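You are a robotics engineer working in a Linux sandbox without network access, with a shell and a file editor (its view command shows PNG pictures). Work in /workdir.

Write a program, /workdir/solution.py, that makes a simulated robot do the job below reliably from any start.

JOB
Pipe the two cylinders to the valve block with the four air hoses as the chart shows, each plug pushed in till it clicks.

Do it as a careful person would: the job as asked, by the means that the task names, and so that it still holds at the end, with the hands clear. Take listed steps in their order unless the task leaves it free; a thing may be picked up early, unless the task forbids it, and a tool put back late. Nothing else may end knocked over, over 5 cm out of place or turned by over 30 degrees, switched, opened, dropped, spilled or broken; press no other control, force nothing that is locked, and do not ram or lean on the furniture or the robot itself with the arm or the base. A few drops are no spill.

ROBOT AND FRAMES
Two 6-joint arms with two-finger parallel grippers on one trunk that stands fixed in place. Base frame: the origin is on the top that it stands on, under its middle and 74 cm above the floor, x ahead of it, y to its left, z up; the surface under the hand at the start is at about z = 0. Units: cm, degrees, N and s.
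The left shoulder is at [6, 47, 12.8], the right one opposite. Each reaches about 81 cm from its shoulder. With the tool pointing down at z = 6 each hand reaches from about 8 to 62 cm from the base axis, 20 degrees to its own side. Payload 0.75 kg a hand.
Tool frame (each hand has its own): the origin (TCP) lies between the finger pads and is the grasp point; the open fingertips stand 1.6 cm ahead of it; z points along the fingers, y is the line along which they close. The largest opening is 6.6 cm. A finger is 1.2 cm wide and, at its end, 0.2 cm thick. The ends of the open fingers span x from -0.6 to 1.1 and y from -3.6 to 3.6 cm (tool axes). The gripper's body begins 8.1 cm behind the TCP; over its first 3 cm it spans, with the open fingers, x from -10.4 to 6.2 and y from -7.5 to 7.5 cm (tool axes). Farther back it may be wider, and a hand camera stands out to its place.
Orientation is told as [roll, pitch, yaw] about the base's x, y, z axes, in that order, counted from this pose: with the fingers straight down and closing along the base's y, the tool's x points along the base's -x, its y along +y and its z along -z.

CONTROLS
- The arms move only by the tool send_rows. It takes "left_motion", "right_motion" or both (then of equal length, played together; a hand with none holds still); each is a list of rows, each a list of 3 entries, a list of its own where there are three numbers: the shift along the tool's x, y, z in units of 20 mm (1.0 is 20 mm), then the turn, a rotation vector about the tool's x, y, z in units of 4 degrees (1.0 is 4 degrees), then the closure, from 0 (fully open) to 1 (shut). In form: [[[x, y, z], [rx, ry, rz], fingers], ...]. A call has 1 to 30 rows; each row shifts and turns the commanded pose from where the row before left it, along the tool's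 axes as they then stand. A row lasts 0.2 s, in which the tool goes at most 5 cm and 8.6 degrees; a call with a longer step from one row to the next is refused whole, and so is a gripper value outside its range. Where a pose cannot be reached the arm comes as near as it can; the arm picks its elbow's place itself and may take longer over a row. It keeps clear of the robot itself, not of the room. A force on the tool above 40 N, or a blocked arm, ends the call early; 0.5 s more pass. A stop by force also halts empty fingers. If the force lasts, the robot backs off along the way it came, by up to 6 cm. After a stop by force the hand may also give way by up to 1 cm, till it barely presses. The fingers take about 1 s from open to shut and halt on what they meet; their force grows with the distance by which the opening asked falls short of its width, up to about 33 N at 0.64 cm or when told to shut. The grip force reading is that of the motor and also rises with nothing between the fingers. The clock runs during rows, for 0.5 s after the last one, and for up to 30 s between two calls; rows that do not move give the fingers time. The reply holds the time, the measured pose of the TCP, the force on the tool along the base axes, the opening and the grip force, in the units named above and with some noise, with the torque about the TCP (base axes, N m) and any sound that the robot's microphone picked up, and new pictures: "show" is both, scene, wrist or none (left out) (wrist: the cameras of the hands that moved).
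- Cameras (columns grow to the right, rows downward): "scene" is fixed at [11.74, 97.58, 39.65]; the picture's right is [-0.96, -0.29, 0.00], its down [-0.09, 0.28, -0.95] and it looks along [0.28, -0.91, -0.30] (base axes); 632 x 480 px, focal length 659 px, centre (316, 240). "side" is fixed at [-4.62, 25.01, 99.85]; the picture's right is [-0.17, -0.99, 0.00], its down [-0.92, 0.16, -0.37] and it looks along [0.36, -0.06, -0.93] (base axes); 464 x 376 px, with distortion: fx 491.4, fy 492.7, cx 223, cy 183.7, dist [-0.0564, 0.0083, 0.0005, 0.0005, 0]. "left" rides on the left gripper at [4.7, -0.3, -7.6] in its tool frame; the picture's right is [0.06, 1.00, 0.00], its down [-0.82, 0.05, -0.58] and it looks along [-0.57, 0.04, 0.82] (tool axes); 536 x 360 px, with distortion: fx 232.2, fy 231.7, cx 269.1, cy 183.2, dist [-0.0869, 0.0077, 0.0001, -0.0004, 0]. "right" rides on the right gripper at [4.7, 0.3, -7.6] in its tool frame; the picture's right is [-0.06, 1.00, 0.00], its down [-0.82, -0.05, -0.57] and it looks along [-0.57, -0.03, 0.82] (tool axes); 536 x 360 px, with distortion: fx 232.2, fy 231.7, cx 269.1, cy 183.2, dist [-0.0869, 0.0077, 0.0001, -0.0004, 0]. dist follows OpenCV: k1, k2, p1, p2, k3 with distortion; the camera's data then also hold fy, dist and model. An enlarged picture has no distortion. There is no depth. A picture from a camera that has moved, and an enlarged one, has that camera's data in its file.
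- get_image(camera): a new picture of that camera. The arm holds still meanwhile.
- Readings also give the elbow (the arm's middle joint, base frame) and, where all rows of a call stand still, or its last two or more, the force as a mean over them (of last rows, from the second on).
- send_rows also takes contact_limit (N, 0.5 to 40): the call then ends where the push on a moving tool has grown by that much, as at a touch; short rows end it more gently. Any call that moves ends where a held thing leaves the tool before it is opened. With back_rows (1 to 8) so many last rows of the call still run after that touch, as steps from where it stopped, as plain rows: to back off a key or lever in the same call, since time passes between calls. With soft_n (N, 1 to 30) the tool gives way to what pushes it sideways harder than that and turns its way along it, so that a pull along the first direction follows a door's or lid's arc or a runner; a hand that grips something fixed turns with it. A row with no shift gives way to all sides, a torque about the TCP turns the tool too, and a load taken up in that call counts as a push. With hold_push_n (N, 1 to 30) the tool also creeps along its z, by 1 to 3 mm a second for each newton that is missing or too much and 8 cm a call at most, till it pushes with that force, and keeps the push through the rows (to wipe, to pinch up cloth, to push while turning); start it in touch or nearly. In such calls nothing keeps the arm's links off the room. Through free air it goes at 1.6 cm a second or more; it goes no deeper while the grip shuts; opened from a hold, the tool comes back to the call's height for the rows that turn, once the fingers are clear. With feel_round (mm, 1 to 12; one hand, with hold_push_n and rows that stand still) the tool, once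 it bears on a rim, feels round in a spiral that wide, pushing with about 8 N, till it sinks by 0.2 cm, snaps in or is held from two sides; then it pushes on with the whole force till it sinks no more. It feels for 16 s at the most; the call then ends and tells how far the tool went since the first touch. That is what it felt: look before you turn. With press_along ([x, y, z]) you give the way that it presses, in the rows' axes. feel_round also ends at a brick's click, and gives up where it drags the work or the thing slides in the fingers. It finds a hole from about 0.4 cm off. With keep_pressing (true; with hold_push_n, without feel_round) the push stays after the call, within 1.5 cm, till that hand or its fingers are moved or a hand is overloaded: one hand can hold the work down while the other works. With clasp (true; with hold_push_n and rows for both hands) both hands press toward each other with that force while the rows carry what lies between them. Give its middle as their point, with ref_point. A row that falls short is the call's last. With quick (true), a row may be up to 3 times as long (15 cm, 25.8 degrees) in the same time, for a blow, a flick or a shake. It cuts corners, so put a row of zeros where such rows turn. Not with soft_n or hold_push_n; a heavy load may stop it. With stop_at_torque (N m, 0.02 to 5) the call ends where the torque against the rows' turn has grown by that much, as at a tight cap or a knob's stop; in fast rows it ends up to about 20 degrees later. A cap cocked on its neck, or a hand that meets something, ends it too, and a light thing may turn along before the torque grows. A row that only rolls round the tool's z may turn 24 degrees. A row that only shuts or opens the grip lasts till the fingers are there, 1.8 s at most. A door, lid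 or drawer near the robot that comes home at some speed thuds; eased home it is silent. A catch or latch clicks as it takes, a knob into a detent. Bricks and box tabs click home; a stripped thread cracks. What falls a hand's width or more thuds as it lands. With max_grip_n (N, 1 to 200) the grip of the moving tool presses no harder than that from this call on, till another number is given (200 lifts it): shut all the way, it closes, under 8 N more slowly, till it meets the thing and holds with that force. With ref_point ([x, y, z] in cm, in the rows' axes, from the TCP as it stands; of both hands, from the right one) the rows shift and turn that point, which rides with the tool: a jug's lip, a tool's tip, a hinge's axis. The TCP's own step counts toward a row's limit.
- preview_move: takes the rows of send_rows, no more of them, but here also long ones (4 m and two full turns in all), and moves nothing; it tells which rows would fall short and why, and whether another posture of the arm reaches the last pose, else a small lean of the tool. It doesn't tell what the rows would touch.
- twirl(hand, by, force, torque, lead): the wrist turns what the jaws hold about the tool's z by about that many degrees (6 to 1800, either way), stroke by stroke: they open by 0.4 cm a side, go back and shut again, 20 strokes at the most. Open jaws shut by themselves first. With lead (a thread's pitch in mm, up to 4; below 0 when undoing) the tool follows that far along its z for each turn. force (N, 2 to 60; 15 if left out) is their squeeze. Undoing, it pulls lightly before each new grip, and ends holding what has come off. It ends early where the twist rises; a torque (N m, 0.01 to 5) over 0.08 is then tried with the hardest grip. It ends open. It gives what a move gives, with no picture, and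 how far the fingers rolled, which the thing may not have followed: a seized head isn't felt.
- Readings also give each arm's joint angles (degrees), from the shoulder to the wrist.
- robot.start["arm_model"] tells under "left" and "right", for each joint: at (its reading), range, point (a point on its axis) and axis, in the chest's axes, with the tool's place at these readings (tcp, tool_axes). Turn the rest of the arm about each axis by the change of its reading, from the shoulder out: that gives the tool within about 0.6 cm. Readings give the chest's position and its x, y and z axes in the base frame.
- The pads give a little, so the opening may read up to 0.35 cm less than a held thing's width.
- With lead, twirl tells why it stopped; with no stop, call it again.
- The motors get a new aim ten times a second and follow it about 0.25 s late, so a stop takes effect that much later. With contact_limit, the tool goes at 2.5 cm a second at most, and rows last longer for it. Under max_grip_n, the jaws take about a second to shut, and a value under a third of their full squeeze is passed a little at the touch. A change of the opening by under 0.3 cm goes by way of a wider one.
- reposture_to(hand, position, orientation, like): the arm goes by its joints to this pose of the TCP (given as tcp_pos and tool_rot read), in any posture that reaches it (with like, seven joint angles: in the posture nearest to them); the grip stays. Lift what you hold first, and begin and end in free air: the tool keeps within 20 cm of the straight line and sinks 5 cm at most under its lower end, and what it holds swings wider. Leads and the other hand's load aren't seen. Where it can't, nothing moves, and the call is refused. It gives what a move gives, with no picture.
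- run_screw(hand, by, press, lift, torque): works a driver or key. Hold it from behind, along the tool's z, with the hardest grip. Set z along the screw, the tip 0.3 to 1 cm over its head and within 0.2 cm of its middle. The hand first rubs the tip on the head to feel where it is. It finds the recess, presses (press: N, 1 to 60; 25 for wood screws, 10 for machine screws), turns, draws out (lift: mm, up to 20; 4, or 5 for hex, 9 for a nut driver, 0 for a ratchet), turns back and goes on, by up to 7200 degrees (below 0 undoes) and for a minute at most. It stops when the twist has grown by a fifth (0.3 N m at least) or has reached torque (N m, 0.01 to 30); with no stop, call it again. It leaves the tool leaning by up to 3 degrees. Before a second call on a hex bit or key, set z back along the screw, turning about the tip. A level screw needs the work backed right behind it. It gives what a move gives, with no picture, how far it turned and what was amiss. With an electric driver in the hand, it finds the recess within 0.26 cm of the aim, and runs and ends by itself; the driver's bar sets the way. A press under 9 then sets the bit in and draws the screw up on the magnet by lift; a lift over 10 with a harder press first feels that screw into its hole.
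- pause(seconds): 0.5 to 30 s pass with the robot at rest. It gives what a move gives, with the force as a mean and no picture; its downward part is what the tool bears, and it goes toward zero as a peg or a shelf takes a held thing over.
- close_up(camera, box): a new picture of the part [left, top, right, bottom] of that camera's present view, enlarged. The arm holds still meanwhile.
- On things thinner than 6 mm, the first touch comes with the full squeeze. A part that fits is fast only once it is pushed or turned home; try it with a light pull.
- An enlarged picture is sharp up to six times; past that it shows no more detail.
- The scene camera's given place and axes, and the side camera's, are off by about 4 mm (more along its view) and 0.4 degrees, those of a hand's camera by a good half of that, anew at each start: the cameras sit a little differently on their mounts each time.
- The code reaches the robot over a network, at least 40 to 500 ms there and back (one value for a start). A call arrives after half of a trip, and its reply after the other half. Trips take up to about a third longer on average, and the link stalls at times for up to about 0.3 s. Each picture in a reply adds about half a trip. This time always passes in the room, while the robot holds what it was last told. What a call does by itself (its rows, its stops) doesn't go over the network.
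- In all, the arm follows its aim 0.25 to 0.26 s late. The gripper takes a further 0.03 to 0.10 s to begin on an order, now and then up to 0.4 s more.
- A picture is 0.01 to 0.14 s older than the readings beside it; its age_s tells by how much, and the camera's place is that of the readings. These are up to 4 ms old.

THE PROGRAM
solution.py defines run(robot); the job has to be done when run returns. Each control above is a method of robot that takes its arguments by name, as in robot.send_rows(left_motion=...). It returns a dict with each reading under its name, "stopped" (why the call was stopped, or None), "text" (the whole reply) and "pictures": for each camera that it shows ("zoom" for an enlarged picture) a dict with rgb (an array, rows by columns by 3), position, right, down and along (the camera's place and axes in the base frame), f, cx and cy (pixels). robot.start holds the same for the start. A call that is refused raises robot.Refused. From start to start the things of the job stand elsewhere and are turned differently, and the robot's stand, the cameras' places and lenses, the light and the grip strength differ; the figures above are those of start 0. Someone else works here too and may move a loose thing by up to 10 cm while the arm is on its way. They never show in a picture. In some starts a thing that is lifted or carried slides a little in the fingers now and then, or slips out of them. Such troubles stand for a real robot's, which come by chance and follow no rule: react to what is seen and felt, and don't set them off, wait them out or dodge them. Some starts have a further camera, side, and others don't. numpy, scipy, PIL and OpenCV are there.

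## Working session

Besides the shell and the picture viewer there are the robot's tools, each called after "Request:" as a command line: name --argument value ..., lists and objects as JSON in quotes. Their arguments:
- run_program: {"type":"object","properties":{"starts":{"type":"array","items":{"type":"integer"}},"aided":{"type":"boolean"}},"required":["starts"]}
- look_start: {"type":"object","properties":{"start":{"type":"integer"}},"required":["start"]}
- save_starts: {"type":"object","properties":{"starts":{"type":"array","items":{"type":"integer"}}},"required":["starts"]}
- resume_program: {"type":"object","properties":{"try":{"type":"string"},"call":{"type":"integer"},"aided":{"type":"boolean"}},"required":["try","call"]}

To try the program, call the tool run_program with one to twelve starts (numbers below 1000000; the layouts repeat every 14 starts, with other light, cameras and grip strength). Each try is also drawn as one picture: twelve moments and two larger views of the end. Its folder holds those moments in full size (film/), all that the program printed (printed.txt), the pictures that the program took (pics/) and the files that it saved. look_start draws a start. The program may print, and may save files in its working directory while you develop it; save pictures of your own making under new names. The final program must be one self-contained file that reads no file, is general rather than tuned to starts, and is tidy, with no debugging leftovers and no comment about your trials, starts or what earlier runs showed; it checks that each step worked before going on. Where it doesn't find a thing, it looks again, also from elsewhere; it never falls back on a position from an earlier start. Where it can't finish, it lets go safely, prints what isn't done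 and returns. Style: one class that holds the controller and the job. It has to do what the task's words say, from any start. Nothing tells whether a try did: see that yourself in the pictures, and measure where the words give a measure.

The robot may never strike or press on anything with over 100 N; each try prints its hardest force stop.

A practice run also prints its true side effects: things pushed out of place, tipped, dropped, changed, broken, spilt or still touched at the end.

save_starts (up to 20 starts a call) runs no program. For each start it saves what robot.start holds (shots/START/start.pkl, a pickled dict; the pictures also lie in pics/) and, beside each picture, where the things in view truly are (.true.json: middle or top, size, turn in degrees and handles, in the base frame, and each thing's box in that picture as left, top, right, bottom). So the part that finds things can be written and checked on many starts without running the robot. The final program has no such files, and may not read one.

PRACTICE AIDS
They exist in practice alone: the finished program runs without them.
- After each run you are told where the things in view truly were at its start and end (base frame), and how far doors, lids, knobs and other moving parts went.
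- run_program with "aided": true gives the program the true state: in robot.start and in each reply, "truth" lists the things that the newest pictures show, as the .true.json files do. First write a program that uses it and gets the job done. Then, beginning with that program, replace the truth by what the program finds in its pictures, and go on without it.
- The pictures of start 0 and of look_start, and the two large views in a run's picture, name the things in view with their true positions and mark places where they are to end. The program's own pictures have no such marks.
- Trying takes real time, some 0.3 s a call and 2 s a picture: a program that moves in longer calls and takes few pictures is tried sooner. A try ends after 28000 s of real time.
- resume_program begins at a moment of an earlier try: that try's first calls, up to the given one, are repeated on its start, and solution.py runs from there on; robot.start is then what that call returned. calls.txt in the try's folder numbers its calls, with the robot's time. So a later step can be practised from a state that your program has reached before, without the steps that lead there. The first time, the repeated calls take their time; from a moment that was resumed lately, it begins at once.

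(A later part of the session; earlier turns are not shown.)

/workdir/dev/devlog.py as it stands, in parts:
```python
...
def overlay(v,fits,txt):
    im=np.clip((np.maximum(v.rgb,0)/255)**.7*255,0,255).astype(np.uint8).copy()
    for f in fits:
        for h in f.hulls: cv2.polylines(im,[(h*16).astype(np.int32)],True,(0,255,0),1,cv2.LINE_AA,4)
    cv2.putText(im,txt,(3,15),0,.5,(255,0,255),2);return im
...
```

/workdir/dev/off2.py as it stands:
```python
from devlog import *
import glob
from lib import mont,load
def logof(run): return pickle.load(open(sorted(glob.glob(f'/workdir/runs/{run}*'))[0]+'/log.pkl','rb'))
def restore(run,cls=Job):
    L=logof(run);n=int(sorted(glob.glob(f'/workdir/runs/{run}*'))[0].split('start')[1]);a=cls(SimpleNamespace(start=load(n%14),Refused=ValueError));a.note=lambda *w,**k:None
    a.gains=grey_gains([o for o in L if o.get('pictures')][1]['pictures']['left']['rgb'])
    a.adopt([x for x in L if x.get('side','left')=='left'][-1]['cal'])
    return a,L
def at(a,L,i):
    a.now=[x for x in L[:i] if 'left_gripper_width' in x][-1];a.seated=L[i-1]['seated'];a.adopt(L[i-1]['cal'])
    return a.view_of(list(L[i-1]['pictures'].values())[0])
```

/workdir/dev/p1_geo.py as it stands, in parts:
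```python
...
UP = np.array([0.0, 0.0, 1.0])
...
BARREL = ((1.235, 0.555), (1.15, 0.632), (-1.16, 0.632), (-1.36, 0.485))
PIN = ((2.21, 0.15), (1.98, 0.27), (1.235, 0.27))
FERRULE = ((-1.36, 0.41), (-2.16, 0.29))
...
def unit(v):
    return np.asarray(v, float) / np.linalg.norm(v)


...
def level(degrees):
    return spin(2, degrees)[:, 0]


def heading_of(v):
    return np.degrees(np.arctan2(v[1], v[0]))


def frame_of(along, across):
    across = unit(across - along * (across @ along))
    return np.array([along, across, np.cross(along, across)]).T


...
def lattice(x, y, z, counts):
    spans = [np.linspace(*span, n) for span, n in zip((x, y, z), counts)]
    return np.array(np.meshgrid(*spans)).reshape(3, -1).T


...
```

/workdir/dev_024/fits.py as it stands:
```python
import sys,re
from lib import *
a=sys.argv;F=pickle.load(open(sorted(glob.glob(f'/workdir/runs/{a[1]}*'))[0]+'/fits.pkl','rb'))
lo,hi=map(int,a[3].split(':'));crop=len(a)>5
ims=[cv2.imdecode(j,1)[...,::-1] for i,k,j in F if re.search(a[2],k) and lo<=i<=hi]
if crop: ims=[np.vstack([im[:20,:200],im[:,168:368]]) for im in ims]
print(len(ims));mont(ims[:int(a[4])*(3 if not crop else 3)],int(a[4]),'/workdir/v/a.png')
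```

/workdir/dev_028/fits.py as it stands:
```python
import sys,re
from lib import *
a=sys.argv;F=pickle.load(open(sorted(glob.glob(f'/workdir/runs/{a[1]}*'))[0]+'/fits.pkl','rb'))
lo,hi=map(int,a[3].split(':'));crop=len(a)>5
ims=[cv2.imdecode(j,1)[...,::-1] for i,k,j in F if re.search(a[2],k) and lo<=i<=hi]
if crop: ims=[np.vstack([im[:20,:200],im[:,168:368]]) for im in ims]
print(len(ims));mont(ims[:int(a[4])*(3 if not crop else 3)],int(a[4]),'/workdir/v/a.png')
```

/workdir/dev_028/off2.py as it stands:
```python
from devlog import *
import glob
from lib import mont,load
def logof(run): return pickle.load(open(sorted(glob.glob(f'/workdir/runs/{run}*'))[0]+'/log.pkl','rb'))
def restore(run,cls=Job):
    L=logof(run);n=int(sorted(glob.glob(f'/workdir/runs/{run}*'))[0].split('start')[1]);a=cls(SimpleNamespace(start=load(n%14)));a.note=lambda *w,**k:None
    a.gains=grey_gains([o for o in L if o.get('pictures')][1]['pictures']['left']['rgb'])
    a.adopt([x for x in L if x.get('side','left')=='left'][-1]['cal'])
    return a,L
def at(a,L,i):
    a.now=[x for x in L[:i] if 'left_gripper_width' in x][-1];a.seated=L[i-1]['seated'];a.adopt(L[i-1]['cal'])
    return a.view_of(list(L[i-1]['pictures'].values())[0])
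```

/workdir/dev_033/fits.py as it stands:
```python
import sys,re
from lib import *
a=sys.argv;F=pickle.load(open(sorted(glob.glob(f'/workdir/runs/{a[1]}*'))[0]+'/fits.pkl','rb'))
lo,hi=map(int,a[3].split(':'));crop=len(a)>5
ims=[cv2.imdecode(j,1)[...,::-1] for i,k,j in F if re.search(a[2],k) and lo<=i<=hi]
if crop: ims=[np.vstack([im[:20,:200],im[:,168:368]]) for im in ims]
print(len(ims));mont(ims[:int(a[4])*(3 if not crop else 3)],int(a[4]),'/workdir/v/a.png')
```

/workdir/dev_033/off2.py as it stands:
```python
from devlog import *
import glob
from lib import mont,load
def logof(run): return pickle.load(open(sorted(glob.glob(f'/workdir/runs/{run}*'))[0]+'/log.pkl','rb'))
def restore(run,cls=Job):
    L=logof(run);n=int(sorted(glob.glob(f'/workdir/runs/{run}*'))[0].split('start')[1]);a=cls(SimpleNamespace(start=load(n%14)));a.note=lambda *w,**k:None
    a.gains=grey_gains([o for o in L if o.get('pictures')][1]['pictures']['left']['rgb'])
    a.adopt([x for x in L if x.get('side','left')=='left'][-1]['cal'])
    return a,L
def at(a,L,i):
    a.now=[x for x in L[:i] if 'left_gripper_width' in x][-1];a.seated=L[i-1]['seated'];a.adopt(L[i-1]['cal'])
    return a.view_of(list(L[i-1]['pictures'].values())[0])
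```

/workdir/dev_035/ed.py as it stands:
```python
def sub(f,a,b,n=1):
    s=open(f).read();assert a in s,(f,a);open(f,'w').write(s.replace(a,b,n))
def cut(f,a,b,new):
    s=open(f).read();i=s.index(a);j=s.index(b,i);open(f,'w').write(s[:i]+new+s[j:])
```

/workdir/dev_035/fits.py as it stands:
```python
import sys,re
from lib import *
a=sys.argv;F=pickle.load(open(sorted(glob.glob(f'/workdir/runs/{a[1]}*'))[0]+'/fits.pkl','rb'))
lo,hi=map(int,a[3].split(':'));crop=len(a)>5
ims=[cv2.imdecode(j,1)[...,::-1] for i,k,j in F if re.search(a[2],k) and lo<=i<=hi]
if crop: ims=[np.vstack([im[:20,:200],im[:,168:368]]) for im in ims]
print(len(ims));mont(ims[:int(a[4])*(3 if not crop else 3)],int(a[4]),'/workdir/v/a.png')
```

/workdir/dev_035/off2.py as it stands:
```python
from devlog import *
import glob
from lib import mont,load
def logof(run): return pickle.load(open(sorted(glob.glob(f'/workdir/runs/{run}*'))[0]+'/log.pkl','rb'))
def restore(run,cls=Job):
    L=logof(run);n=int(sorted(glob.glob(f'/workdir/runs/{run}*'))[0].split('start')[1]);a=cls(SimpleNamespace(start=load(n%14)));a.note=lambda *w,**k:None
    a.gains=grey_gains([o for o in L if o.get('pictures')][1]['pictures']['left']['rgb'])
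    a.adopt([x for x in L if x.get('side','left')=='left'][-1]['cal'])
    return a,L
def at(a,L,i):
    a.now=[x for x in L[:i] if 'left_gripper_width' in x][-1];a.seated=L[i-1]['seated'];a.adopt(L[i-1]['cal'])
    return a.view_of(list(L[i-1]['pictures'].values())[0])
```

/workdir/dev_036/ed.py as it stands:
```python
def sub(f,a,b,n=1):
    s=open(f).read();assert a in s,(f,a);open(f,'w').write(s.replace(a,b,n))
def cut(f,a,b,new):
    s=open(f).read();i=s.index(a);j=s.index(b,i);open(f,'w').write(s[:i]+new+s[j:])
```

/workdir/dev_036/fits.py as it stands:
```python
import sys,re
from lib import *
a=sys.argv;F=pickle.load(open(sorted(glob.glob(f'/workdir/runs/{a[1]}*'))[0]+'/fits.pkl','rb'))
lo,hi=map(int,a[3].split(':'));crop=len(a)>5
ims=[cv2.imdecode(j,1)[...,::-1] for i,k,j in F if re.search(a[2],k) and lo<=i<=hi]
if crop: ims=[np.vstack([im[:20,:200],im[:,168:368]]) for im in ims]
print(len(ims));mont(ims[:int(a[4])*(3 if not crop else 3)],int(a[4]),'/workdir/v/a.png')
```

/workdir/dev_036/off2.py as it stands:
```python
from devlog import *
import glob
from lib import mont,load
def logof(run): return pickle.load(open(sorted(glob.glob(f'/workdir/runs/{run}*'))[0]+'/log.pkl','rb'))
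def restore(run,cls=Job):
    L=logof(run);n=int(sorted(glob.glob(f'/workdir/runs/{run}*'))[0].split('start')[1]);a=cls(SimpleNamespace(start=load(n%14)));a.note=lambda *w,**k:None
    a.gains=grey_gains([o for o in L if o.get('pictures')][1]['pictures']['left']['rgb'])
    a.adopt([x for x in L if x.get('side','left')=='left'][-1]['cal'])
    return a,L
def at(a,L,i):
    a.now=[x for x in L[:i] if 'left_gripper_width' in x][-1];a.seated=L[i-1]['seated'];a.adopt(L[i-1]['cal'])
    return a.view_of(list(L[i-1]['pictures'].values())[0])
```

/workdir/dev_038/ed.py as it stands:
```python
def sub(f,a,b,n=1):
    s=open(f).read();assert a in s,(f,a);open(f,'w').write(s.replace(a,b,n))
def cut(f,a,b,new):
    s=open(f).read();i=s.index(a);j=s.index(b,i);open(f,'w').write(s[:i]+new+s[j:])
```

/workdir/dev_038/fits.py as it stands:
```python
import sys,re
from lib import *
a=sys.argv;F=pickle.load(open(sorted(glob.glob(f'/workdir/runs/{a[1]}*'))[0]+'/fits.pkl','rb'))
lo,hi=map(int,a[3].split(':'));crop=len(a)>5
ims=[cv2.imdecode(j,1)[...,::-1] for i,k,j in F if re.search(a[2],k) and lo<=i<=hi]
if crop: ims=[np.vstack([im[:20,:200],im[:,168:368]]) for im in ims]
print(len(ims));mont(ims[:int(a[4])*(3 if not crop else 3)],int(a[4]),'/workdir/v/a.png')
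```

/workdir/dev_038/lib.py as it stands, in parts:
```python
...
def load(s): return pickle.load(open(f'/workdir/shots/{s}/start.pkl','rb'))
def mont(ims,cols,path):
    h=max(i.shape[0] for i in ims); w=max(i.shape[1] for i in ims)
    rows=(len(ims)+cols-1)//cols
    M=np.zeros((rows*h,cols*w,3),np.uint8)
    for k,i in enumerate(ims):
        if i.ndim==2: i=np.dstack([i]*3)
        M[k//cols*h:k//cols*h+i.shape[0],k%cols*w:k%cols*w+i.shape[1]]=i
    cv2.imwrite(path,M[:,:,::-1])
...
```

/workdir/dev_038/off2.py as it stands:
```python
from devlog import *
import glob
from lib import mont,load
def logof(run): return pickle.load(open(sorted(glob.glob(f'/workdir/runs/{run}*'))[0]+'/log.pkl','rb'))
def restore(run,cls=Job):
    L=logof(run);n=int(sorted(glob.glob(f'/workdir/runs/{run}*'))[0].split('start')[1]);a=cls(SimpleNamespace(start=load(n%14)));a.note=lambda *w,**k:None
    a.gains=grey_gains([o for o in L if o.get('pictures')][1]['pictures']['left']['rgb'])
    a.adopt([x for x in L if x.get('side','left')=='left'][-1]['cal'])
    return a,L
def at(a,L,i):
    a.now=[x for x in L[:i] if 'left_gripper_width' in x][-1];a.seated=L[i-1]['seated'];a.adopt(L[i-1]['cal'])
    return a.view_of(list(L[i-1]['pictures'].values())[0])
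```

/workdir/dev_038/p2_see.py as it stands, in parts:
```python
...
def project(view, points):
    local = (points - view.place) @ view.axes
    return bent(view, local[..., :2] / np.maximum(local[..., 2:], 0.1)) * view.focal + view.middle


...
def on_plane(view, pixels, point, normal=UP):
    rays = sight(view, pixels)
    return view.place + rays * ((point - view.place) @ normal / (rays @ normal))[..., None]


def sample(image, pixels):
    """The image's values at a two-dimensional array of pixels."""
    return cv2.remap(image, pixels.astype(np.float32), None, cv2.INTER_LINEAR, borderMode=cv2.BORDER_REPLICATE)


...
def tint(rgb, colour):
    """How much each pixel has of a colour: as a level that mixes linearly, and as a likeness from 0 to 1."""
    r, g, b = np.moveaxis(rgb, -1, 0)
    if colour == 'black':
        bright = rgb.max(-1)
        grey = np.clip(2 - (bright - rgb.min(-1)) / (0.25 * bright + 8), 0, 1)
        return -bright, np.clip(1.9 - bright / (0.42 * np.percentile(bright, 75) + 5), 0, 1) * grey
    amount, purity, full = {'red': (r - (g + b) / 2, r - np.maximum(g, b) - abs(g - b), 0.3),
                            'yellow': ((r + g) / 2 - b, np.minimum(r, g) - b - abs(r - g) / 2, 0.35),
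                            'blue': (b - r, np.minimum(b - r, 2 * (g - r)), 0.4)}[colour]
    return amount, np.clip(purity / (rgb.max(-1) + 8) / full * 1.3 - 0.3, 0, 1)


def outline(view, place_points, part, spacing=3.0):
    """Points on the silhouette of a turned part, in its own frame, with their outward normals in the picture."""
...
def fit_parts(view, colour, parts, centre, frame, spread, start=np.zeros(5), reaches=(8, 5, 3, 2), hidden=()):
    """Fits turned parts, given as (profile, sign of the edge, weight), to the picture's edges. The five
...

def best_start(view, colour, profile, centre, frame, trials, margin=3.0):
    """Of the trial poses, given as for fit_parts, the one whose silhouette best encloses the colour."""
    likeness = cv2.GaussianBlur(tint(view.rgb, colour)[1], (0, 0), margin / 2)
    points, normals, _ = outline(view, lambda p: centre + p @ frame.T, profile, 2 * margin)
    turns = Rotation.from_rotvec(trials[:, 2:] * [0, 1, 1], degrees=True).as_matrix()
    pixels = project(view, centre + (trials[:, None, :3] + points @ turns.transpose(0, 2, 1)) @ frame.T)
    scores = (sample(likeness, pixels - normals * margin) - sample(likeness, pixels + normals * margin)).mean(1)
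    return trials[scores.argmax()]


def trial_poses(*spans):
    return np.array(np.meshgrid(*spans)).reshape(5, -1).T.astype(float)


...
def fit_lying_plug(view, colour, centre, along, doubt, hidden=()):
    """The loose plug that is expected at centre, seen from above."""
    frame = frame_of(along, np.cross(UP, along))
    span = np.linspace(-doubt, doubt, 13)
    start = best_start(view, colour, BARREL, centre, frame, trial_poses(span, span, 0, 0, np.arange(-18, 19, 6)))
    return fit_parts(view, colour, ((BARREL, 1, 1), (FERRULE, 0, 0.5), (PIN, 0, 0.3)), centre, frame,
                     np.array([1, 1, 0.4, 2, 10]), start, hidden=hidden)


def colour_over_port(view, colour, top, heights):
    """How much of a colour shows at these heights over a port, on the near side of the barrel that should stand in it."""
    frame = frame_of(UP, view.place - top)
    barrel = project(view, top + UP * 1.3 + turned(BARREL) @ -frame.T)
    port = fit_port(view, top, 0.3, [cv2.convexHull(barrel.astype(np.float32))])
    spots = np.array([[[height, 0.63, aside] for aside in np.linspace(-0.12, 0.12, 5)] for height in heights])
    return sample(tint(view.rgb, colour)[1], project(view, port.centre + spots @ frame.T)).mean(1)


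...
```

```bash
cd /workdir/dev; awk '/^192 /,/^240 /' ../runs/039_start25/trace.txt | cut -c1-130 | grep -v "set_down\|press\|creep\|push [12]" | head -60; python fits.py 039_start25 "port" 176:236 4
```

```text
192 lead<relax 310.0 [-1.09  2.04  6.21] F [-3.0, 2.7, 4.6] w 1.14   
193 PIC sight_port<insert ('yellow', array([-0.1,  1.7,  6. ]), 5)  
    > held [-0.45  0.06 -0.18] 61.0 -0.2 0.64 sh [0.07 0.  ]
    > port [ 1.27  0.   -0.22] 0.2 tip [-1.2   0.18 -0.6 ] tilt [  1.71   4.35 -56.81]
194 pull_up<insert 311.7 [-1.06  2.06  6.82] F [-2.3, -1.4, -4.4] w 1.14   
195 pull_up<insert 312.7 [-1.04  2.02  8.39] F [0.1, -3.6, -2.5] w 1.14   
196 pull_up<insert 313.7 [-1.03  2.05  8.39] F [-0.3, -3.9, -2.9] w 1.14   
197 PIC sight_port<insert ('yellow', array([0. , 1.7, 8.2]), 2)  
    > held [-0.43  0.08 -0.2 ] 61.9 0.7 0.39 sh [0.04 0.  ]
    > port [ 0.12  0.12 -0.03] 0.54 tip [-0.05 -0.03  1.38] tilt [  0.89   1.5  -56.97]
199 PIC sight_port<insert ('yellow', array([0. , 1.6, 7.4]), 2)  
    > held [-0.43  0.06 -0.2 ] 61.9 -0.1 0.47 sh [0.04 0.  ]
    > port [ 0.06  0.13 -0.02] 0.49 tip [ 0.02 -0.09  0.63] tilt [  0.63   1.88 -56.97]
    > aim [ 0.01 -0.13  0.27]
202 enter<insert 319.6 [-1.04  2.05  6.69] F [-0.8, 1.1, 4.4] w 1.15   
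    > sunk [ 0.01  0.04 -0.33]
    > push 8 [-0.    0.03 -0.55] [ 0.01  0.48 -0.04 -0.16 -0.07  0.24] False
    > RESULT 2 False [-0.01  0.08 -0.85] [-0.24  2.36  1.28  2.95 -1.71 -1.56]
210 lead<relax 327.5 [-1.04  2.08  6.21] F [-4.3, 4.9, 5.4] w 1.15   
211 PIC sight_port<insert ('yellow', array([0. , 1.7, 6. ]), 4)  
    > held [-0.48  0.06 -0.14] 60.9 0.3 0.62 sh [0.12 0.  ]
    > port [ 1.71 -0.04 -0.26] 0.24 tip [-1.51  0.23 -0.53] tilt [  2.65   4.08 -56.79]
212 pull_up<insert 329.2 [-1.02  2.1   7.05] F [-0.1, -3.5, -2.7] w 1.15   
213 pull_up<insert 330.2 [-0.99  2.08  8.45] F [0.2, -3.3, -3.5] w 1.15   
214 pull_up<insert 331.2 [-0.99  2.14  8.44] F [1.4, -3.8, -3.2] w 1.15   
215 PIC sight_port<insert ('yellow', array([0. , 1.7, 8.3]), 1)  
    > held [-0.43  0.06 -0.2 ] 62.9 -0.1 0.43 sh [0.05 0.01]
    > port [ 0.07  0.14 -0.01] 0.52 tip [ 0.02 -0.05  1.44] tilt [  0.23  -0.17 -57.  ]
217 PIC sight_port<insert ('yellow', array([0. , 1.7, 7.4]), 2)  
    > held [-0.44  0.06 -0.19] 62.2 0.0 0.5 sh [0.06 0.  ]
    > port [-0.08  0.14  0.01] 0.44 tip [0.23 0.01 0.63] tilt [  1.07   1.18 -56.98]
    > aim [0.06 0.04 0.18]
224 enter<insert 340.6 [-1.13  2.14  6.68] F [2.5, -1.3, 5.2] w 1.15   
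    > sunk [ 0.09  0.07 -0.33]
    > push 8 [ 0.11  0.06 -0.52] [ 0.02  0.54  0.   -0.34  0.11  0.37] False
    > RESULT 2 False [ 0.07  0.08 -0.88] [-0.24  2.47  1.3   2.97 -1.78 -1.45]
232 lead<relax 348.5 [-1.13  2.14  6.17] F [-1.3, 3.9, 3.7] w 1.14   
233 PIC sight_port<insert ('yellow', array([-0.1,  1.7,  6. ]), 5)  
    > held [-0.43  0.06 -0.22] 61.6 -0.5 0.47 sh [0.02 0.  ]
    > port [-0.08  0.1  -0.02] 0.05 tip [ 0.09  0.1  -0.81] tilt [  2.55   2.65 -56.88]
234 pull_up<insert 350.3 [-1.13  2.18  6.93] F [-0.6, -2.8, -3.3] w 1.14   
235 pull_up<insert 351.3 [-1.09  2.1   8.3 ] F [-0.5, -3.6, -2.3] w 1.14   
236 pull_up<insert 352.2 [-1.1   2.1   8.45] F [0.4, -3.0, -2.6] w 1.14   
    > TROUBLE the plug did not click into 2
237 lead<relax 353.3 [-1.09  2.07  8.49] F [0.7, 2.0, 0.3] w 1.14   
238 let_go<connect_all 360.6 [17.86 32.8   8.21] F [0.8, 0.0, 2.5] w 1.14   
239 let_go<connect_all 361.9 [17.89 32.57  1.69] F [0.4, -0.7, 3.7] w 1.14   
240 let_go<connect_all 363.1 [17.92 32.54  1.54] F [1.9, -1.2, 2.7] w 2.45   
9
```

View /workdir/v/a.png

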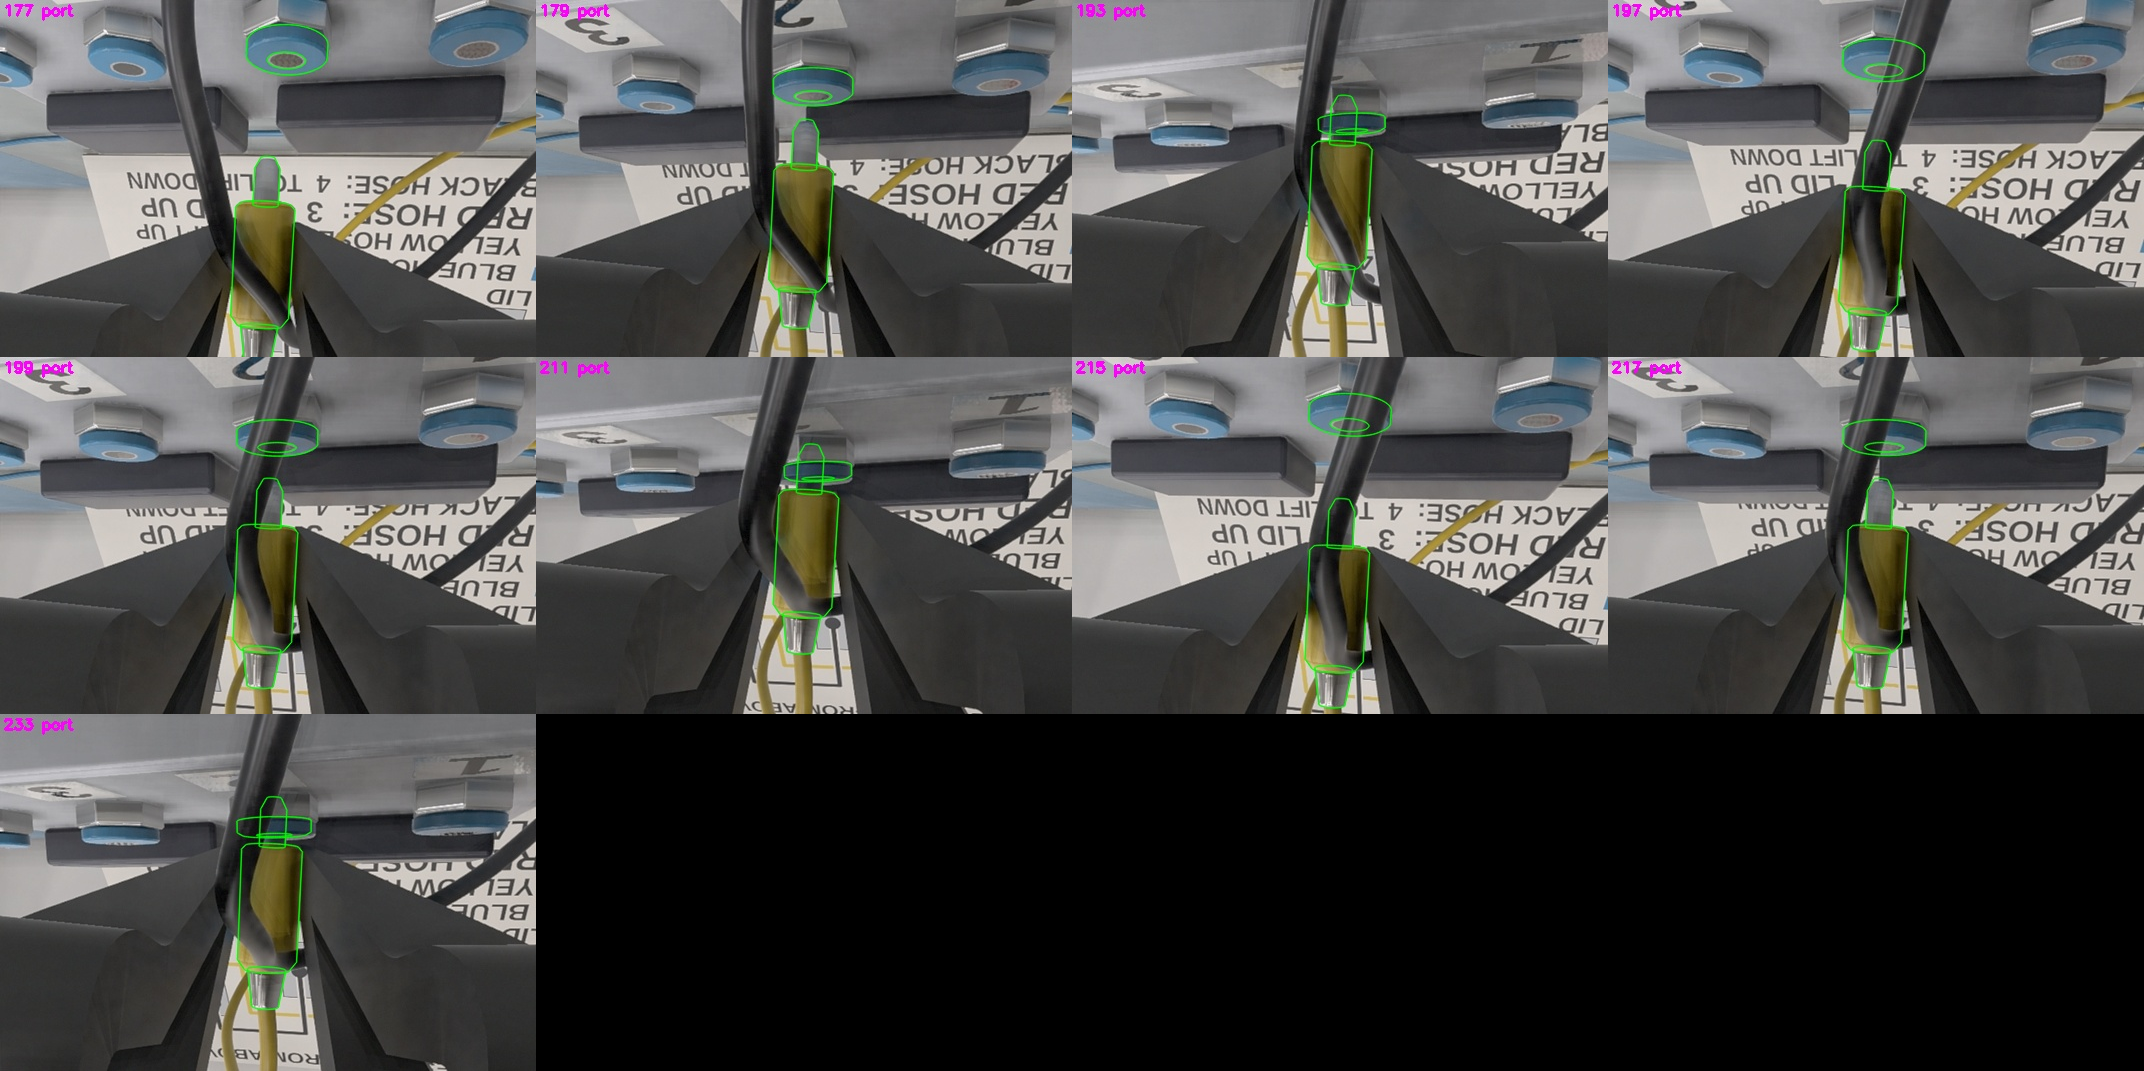

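```bash
cd /workdir/dev; cat > blk_test.py <<'EOF'
from off2 import *
import p2_see
D=pickle.load(open('/workdir/lying.pkl','rb'))
rng=np.random.default_rng(0);S=[]
for d in D:
    v=d['view']
    mid=on_plane(v,np.array([[268.,180.]]),UP*.65)[0]
    if not d['truth']: continue
    c,p,yaw,tilt=min(d['truth'],key=lambda t:np.linalg.norm(t[1]-mid))
    if c!='black' or np.linalg.norm(p-mid)>2.5: continue
    v.rgb=v.rgb.astype(np.float32);S.append((d,p,yaw))
print(len(S))
pickle.dump(S,open('/workdir/black.pkl','wb'))
EOF
python blk_test.py; cat > blk2.py <<'EOF'
from off2 import *
import p2_see
S=pickle.load(open('/workdir/black.pkl','rb'));T=p2_see.tint
def variant(pc,k):
    def t(rgb,colour):
        if colour!='black': return T(rgb,colour)
        bright = rgb.max(-1)
        grey = np.clip(2 - (bright - rgb.min(-1)) / (0.25 * bright + 8), 0, 1)
        return -bright, np.clip(1.9 - bright / (k * pc(bright) + 5), 0, 1) * grey
    return t
def cen(b): h,w=b.shape;return b[h//5:4*h//5,w//3:2*w//3]
V={'now':T,'p50':variant(lambda b:np.percentile(b,50),.42),'c75':variant(lambda b:np.percentile(cen(b),75),.42),'c75b':variant(lambda b:np.percentile(cen(b),75),.48),'p60':variant(lambda b:np.percentile(b,60),.45)}
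R={}
for name,t in V.items():
    p2_see.tint=t;rng=np.random.default_rng(0);out=[]
    for d,p,yaw in S:
        hulls=[cv2.convexHull(project(d['view'],f[:12]).astype(np.float32)) for f in d['fingers']]
        c=p+np.r_[rng.normal(0,.15,2),0];best=None
        for s in (90,-90):
            f=fit_lying_plug(d['view'],'black',c,level(yaw+s+rng.normal(0,4)),.6,hulls)
            if best is None or f.support>best.support: best=f
        out.append((best.support,np.linalg.norm((best.centre-p)[:2]),best.centre[2]-p[2]))
    out=np.array(out);R[name]=out
    print(name,'support pct',np.percentile(out[:,0],[0,5,25,50]),'err',np.percentile(out[:,1],[50,90,100]),'z',np.percentile(abs(out[:,2]),[50,90,100]),flush=True)
for k in np.argsort(R['now'][:,0])[:14]: print(S[k][0]['run'],S[k][0]['i'],*[R[n][k] for n in R])
EOF
timeout 560 python blk2.py
```

```text
142
now support pct [0.   0.19 0.33 0.48] err [0.12 0.58 1.  ] z [0.13 0.29 0.8 ]
p50 support pct [0.   0.19 0.37 0.5 ] err [0.13 0.57 0.98] z [0.14 0.44 1.06]
c75 support pct [0.   0.21 0.39 0.53] err [0.13 0.59 0.98] z [0.14 0.49 1.03]
c75b support pct [0.   0.2  0.33 0.48] err [0.13 0.62 0.99] z [0.14 0.33 2.34]
p60 support pct [0.   0.2  0.33 0.47] err [0.13 0.6  1.06] z [0.13 0.33 0.79]
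037_start26 86 [ 0.    0.15 -0.  ] [0.   0.3  0.02] [ 0.    0.37 -0.02] [ 0.    0.15 -0.  ] [ 0.    0.15 -0.  ]
037_start26 139 [ 0.06  0.74 -0.09] [ 0.11  0.83 -0.13] [ 0.18  0.51 -0.59] [ 0.07  0.68 -0.09] [ 0.06  0.74 -0.09]
037_start26 84 [ 0.09  0.7  -0.45] [ 0.13  0.76 -0.59] [ 0.13  0.76 -0.48] [ 0.07  0.69 -0.4 ] [ 0.09  0.76 -0.25]
037_start26 103 [ 0.11  0.79 -0.04] [0.24 0.63 0.54] [0.26 0.63 0.53] [0.22 0.63 0.54] [0.15 0.58 0.05]
037_start26 160 [ 0.14  0.42 -0.37] [ 0.16  0.57 -0.05] [0.14 0.48 0.02] [ 0.25  0.86 -2.34] [ 0.15  0.42 -0.37]
039_start32 94 [ 0.16  0.67 -0.8 ] [ 0.18  0.67 -0.8 ] [ 0.18  0.67 -0.81] [ 0.16  0.67 -0.79] [ 0.16  0.67 -0.79]
039_start33 106 [0.17 0.73 0.79] [0.18 0.8  0.61] [0.18 0.8  0.33] [0.2  0.85 0.2 ] [0.2  0.73 0.76]
039_start33 188 [0.19 0.06 0.04] [ 0.26  0.22 -1.06] [0.22 0.06 0.04] [0.2  0.06 0.05] [0.21 0.06 0.05]
039_start32 96 [0.19 0.73 0.1 ] [ 0.18  0.76 -0.18] [0.21 0.73 0.16] [0.2  0.72 0.19] [0.21 0.73 0.12]
037_start26 137 [ 0.2   1.   -0.22] [ 0.27  0.98 -0.23] [ 0.27  0.98 -0.21] [ 0.2   0.99 -0.15] [ 0.2   1.06 -0.25]
036_start14 195 [ 0.21  0.51 -0.13] [ 0.44  0.1  -0.17] [ 0.36  0.59 -0.07] [ 0.22  0.51 -0.13] [ 0.22  0.51 -0.13]
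037_start26 105 [0.22 0.57 0.25] [ 0.07  0.56 -0.07] [ 0.18  0.49 -0.87] [0.27 0.7  0.27] [0.28 0.7  0.27]
037_start20 67 [0.25 0.08 0.15] [0.48 0.08 0.11] [0.41 0.09 0.11] [0.25 0.08 0.15] [0.33 0.07 0.14]
039_start25 129 [0.25 0.57 0.05] [ 0.43  0.05 -0.01] [0.24 0.57 0.03] [0.24 0.57 0.05] [0.24 0.57 0.04]
```

```bash
cd /workdir/dev; cat > blk3.py <<'EOF'
from off2 import *
import p2_see,re
S=pickle.load(open('/workdir/black.pkl','rb'))
def logged(d):
    lines=open(f"/workdir/runs/{d['run']}/trace.txt").read().split('\n');k=[n for n,l in enumerate(lines) if l.startswith(f"{d['i']} PIC")][0]
    for l in lines[k::-1]:
        if '> near' in l or '> lying [' in l:
            a,b=[np.array(x.split(),float) for x in re.findall(r'\[([^\]]*)\]',l)[:2]];return a,unit(b),(.6 if 'near' in l else .3)
S=[(d,p,*logged(d)) for d,p,yaw in S if d['run']!='037_start26']
pickle.dump(S,open('/workdir/black2.pkl','wb'))
EOF
python blk3.py; cat > blk4.py <<'EOF'
from off2 import *
S=pickle.load(open('/workdir/black2.pkl','rb'));out=[];ims=[]
for d,p,c,w,doubt in S:
    hulls=[cv2.convexHull(project(d['view'],f[:12]).astype(np.float32)) for f in d['fingers']]
    f=fit_lying_plug(d['view'],'black',c,w,doubt,hulls)
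    out.append((f.support,np.linalg.norm((f.centre-p)[:2]),f.centre[2]-p[2]))
    im=overlay(d['view'],[f],'')[:,118:418].copy();cv2.putText(im,f"{d['run'][1:3]}_{d['run'][9:]} {d['i']} {np.array(out[-1])}",(3,15),0,.5,(255,0,255),2);ims.append(im)
out=np.array(out);print(len(out),'support pct',np.percentile(out[:,0],[0,5,25,50]),'err',np.percentile(out[:,1],[50,90,100]),'z',np.percentile(abs(out[:,2]),[50,90,100]))
mont([ims[k] for k in np.argsort(out[:,0]-out[:,1]*.5-abs(out[:,2])*.3)[:12]],6,'/workdir/v/a.png')
EOF
python blk4.py
```

```text
131 support pct [0.16 0.23 0.36 0.5 ] err [0.12 0.59 2.1 ] z [0.13 0.26 1.16]
```

View /workdir/v/a.png

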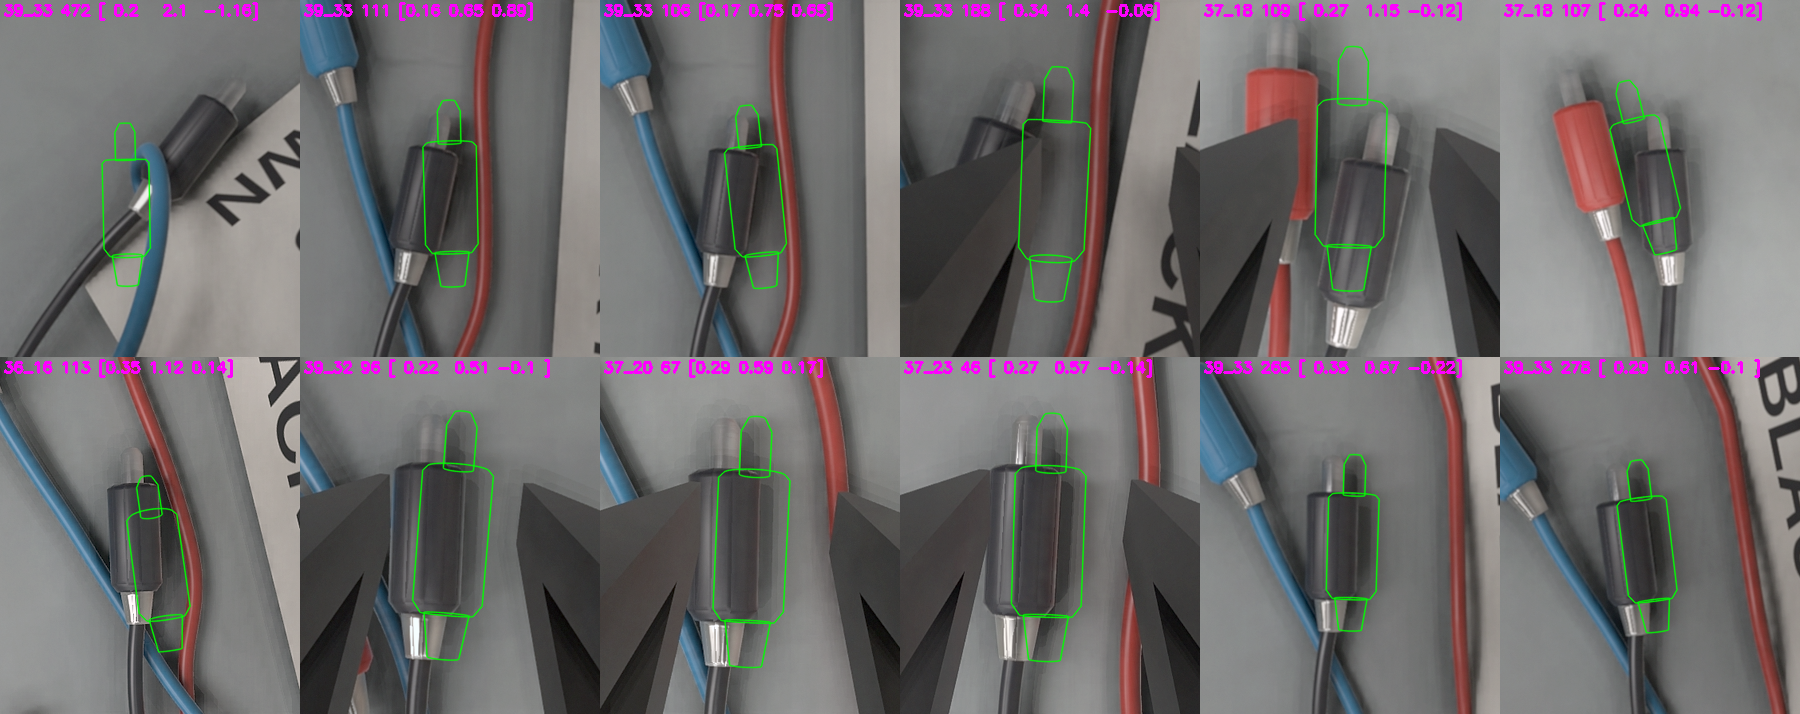

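```bash
cd /workdir/dev; cat > blk5.py <<'EOF'
from off2 import *
S=pickle.load(open('/workdir/black2.pkl','rb'))
def feats(view,centre,frame,trials):
    light=cv2.GaussianBlur(np.log(view.rgb.max(-1)+12),(0,0),1.0)
    turns = Rotation.from_rotvec(trials[:, 2:] * [0, 1, 1], degrees=True).as_matrix()
    def px(points): return project(view, centre + (trials[:, None, :3] + points @ turns.transpose(0, 2, 1)) @ frame.T)
    F=[]
    for part in (BARREL,FERRULE,PIN):
        points,normals,_=outline(view,lambda p:centre+p@frame.T,part,6)
        p=px(points);d=sample(light,p+normals*2.5)-sample(light,p-normals*2.5)
        F+=[np.clip(d,0,.3).mean(1),np.clip(-d,0,.3).mean(1)]
    ring=project(view,centre+lattice((-2.5,2.5),(-2,2),(0,0),(15,15,1))@frame.T);table=np.percentile(sample(light,ring[None]),65)
    b=sample(light,px(lattice((-1.1,1.1),(-.5,.5),(0,0),(7,5,1))))-table
    f=sample(light,px(lattice((-2.15,-1.7),(-.2,.2),(0,0),(3,5,1))))-table
    F+=[np.clip(-b,0,.6).mean(1),np.clip(f,0,.5).mean(1),np.clip(-f,0,.5).mean(1)]
    return np.array(F,np.float32).T
out=[]
for d,p,c,w,doubt in S:
    if np.linalg.norm((c-p)[:2])>1.3: continue
    c=np.r_[c[:2],.65];frame=frame_of(w,np.cross(UP,w));span=np.arange(-1.2,1.21,.06)
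    trials=trial_poses(span,span,0,0,np.arange(-18,19,4.5))
    F=feats(d['view'],c,frame,trials);err=np.linalg.norm((c+trials[:,:3]@frame.T-p)[:,:2],axis=1)
    out.append((F,err,d['run'],d['i']))
pickle.dump(out,open('/workdir/blkf.pkl','wb'));print(len(out))
EOF
time python blk5.py; cat > blk6.py <<'EOF'
import pickle,numpy as np
from scipy.optimize import minimize
from scipy.special import logsumexp
np.set_printoptions(precision=2,suppress=True,linewidth=150)
D=pickle.load(open('/workdir/blkf.pkl','rb'))
def ev(w,name):
    e=np.array([err[(F@w).argmax()] for F,err,*_ in D]);print(name,np.array(w),np.percentile(e,[50,90,100]),(e>.35).sum(),[(D[k][2],D[k][3],round(e[k],2)) for k in np.argsort(-e)[:3]])
def loss(w):
    L=0;G=0
    for F,err,*_ in D:
        s=F@w;g=err<.25;a=logsumexp(s);b=logsumexp(s[g]);L+=a-b;G=G+np.exp(s-a)@F-np.exp(s[g]-b)@F[g]
    return L+.002*w@w,G+.004*w
r=minimize(loss,np.ones(9),jac=True,method='L-BFGS-B');ev(r.x,'fit')
for w in ([1,0,0,0,0,0,0,0,0],[1,0,0,1,0,0,0,0,0],[2,0,0,1,0,0,1,0,0],[2,0,0,0,0,0,1,1,0],[2,0,0,1,0,0,1,0,-1],[2,0,0,0,0,0,1,1,-1],[0,0,0,0,0,0,1,1,-1],[3,0,0,0,0,0,1,.5,-.5]): ev(np.array(w,float),'')
EOF
python blk6.py
```

```text
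130
fit [30.4  20.04 -9.46 42.04 -8.79 26.59 13.49  1.45 -7.59] [0.1  0.18 0.4 ] 1 [('039_start33', 472, np.float64(0.4)), ('039_start24', 126, np.float64(0.31)), ('036_start16', 113, np.float64(0.23))]
 [1. 0. 0. 0. 0. 0. 0. 0. 0.] [0.08 0.15 0.66] 6 [('036_start16', 113, np.float64(0.66)), ('039_start33', 278, np.float64(0.58)), ('039_start26', 26, np.float64(0.58))]
 [1. 0. 0. 1. 0. 0. 0. 0. 0.] [0.09 0.17 0.42] 1 [('036_start17', 102, np.float64(0.42)), ('039_start24', 126, np.float64(0.31)), ('036_start14', 183, np.float64(0.29))]
 [2. 0. 0. 1. 0. 0. 1. 0. 0.] [0.08 0.16 0.48] 5 [('039_start33', 265, np.float64(0.48)), ('039_start33', 278, np.float64(0.46)), ('039_start33', 205, np.float64(0.45))]
 [2. 0. 0. 0. 0. 0. 1. 1. 0.] [0.08 0.14 0.46] 2 [('039_start33', 278, np.float64(0.46)), ('039_start33', 472, np.float64(0.41)), ('039_start33', 267, np.float64(0.32))]
 [ 2.  0.  0.  1.  0.  0.  1.  0. -1.] [0.08 0.13 0.46] 2 [('039_start33', 278, np.float64(0.46)), ('036_start17', 102, np.float64(0.43)), ('039_start33', 472, np.float64(0.33))]
 [ 2.  0.  0.  0.  0.  0.  1.  1. -1.] [0.08 0.15 0.48] 3 [('039_start33', 265, np.float64(0.48)), ('039_start33', 278, np.float64(0.46)), ('039_start33', 472, np.float64(0.41))]
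 [ 0.  0.  0.  0.  0.  0.  1.  1. -1.] [0.21 0.52 0.67] 41 [('039_start25', 517, np.float64(0.67)), ('036_start16', 137, np.float64(0.66)), ('039_start23', 44, np.float64(0.64))]
 [ 3.   0.   0.   0.   0.   0.   1.   0.5 -0.5] [0.08 0.14 0.46] 1 [('039_start33', 278, np.float64(0.46)), ('039_start33', 472, np.float64(0.33)), ('039_start24', 126, np.float64(0.25))]
real	1m2.036s
user	0m58.128s
sys	0m7.296s
```

```bash
cd /workdir/dev; cat > /tmp/e3.py <<'EOF'
from ed import *
S='p2_see.py'
cut(S,"def best_start(","def trial_poses(",'''def edge_steps(view, image, profile, centre, frame, trials, margin):
    """For each trial pose, given as for fit_parts: by how much the image falls across the part's silhouette."""
    points, normals, _ = outline(view, lambda p: centre + p @ frame.T, profile, 6)
    turns = Rotation.from_rotvec(trials[:, 2:] * [0, 1, 1], degrees=True).as_matrix()
    pixels = project(view, centre + (trials[:, None, :3] + points @ turns.transpose(0, 2, 1)) @ frame.T)
    return sample(image, pixels - normals * margin) - sample(image, pixels + normals * margin)


def best_start(view, colour, profile, centre, frame, trials):
    """The trial pose whose silhouette best encloses the colour."""
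    likeness = cv2.GaussianBlur(tint(view.rgb, colour)[1], (0, 0), 1.5)
    return trials[edge_steps(view, likeness, profile, centre, frame, trials, 3).mean(1).argmax()]


def best_dark_start(view, centre, frame, trials):
    """The trial pose that best tells a black plug from its shadow: by sharp edges and the bright ferrule."""
    light = cv2.GaussianBlur(np.log(view.rgb.max(-1) + 12), (0, 0), 1.0)
    scores = sum(np.clip(edge_steps(view, light * sign, profile, centre, frame, trials, 2.5), 0, 0.3).mean(1) * weight
                 for profile, sign, weight in ((BARREL, -1, 1), (FERRULE, 1, 0.7)))
    return trials[scores.argmax()]


''')
cut(S,"    span = np.linspace(-doubt, doubt, 13)\n    start = best_start(view, colour, BARREL, centre, frame, trial_poses(span, span, 0, 0, np.arange(-18","def colour_over_port",'''    if colour == 'black':
        span = np.arange(-doubt - 0.5, doubt + 0.5, 0.06)
        start = best_dark_start(view, centre, frame, trial_poses(span, span, 0, 0, np.arange(-18, 19, 4.5)))
    else:
        span = np.linspace(-doubt, doubt, 13)
        start = best_start(view, colour, BARREL, centre, frame, trial_poses(span, span, 0, 0, np.arange(-18, 19, 6)))
    return fit_parts(view, colour, ((BARREL, 1, 1), (FERRULE, 0, 0.5), (PIN, 0, 0.3)), centre, frame,
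                     np.array([1, 1, 0.4, 2, 10]), start, (4, 3, 2) if colour == 'black' else (8, 5, 3, 2), hidden)


''')
sub(S,"""        return -bright, np.clip(1.9 - bright / (0.42 * np.percentile(bright, 75) + 5), 0, 1) * grey""","""        return -bright, np.clip(1.9 - bright / (0.42 * np.percentile(bright, 75) + 5), 0, 1) * grey""")
EOF
PYTHONPATH=. python /tmp/e3.py; time python blk4.py
```

```text
131 support pct [0.08 0.22 0.34 0.51] err [0.09 0.18 1.96] z [0.12 0.23 0.66]
real	0m36.638s
user	0m34.196s
sys	0m4.186s
```

View /workdir/v/a.png

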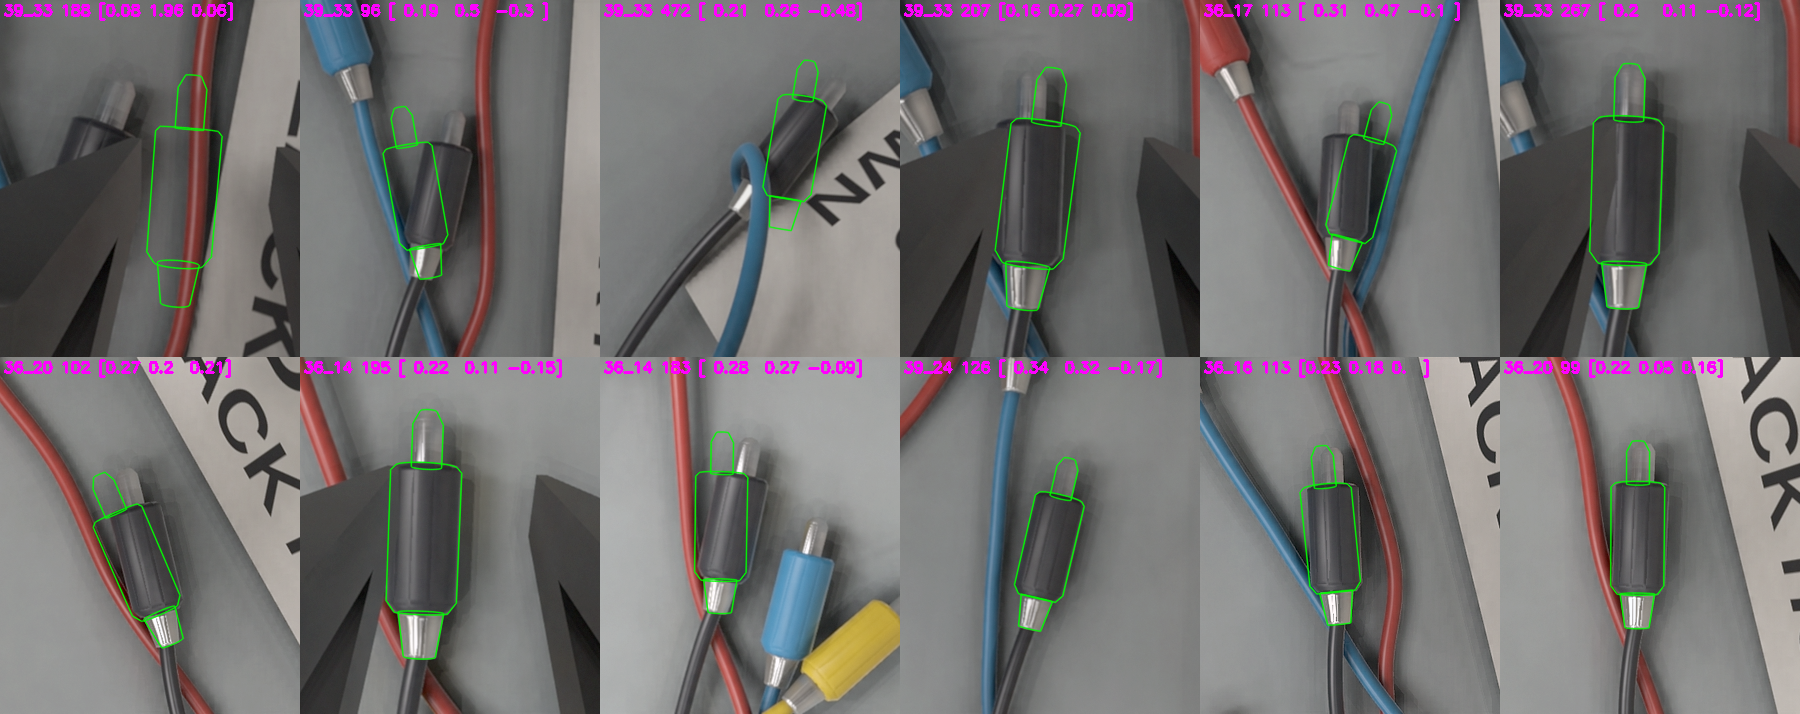

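```bash
cd /workdir/dev; cat > blk7.py <<'EOF'
from off2 import *
import p2_see
S=pickle.load(open('/workdir/black2.pkl','rb'))
def mk(red,parts,dark):
    def f(view, centre, frame, trials):
        light = cv2.GaussianBlur(np.log(red(view.rgb) + 12), (0, 0), 1.0)
        scores = sum(np.clip(edge_steps(view, light * sign, profile, centre, frame, trials, 2.5), 0, 0.3).mean(1) * weight for profile, sign, weight in parts)
        if dark: scores=scores+dark*edge_steps(view,cv2.GaussianBlur(tint(view.rgb,'black')[1],(0,0),4),BARREL,centre,frame,trials,10).mean(1)
        return trials[scores.argmax()]
    return f
mx=lambda r:r.max(-1);mn=lambda r:r.mean(-1)
V={'mean':mk(mn,((BARREL,-1,1),(FERRULE,1,.7)),0),'mean+pin':mk(mn,((BARREL,-1,1),(FERRULE,1,.7),(PIN,1,.4)),0),'max+dark':mk(mx,((BARREL,-1,1),(FERRULE,1,.7)),.2),'mean+dark':mk(mn,((BARREL,-1,1),(FERRULE,1,.7)),.2)}
for name,fn in V.items():
  p2_see.best_dark_start=fn;out=[]
  for d,p,c,w,doubt in S:
    if np.linalg.norm((c-p)[:2])>1.3: continue
    yaw=min(d['truth'],key=lambda t:np.linalg.norm(t[1]-p))[2]
    hulls=[cv2.convexHull(project(d['view'],f[:12]).astype(np.float32)) for f in d['fingers']]
    f=fit_lying_plug(d['view'],'black',c,w,doubt,hulls)
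    out.append((f.support,np.linalg.norm((f.centre-p)[:2]),abs((heading_of(f.along)-yaw)%180-90)))
  out=np.array(out);print(name,'support pct',np.percentile(out[:,0],[0,5,25,50]),'err',np.percentile(out[:,1],[50,90,97,100]),'ang',np.percentile(out[:,2],[50,90,97,100]),(out[:,2]>7).sum(),flush=True)
EOF
timeout 570 python blk7.py
```

```text
mean support pct [0.16 0.22 0.35 0.52] err [0.09 0.17 0.29 0.5 ] ang [ 0.85  8.38 22.   76.61] 15
mean+pin support pct [0.14 0.22 0.33 0.52] err [0.09 0.17 0.29 1.66] ang [ 0.82  8.19 18.17 76.61] 16
max+dark support pct [0.15 0.22 0.33 0.51] err [0.09 0.18 0.29 0.5 ] ang [ 0.91 10.25 21.12 76.61] 17
mean+dark support pct [0.11 0.22 0.34 0.52] err [0.09 0.18 0.36 0.51] ang [ 0.91 10.1  22.   76.61] 18
```

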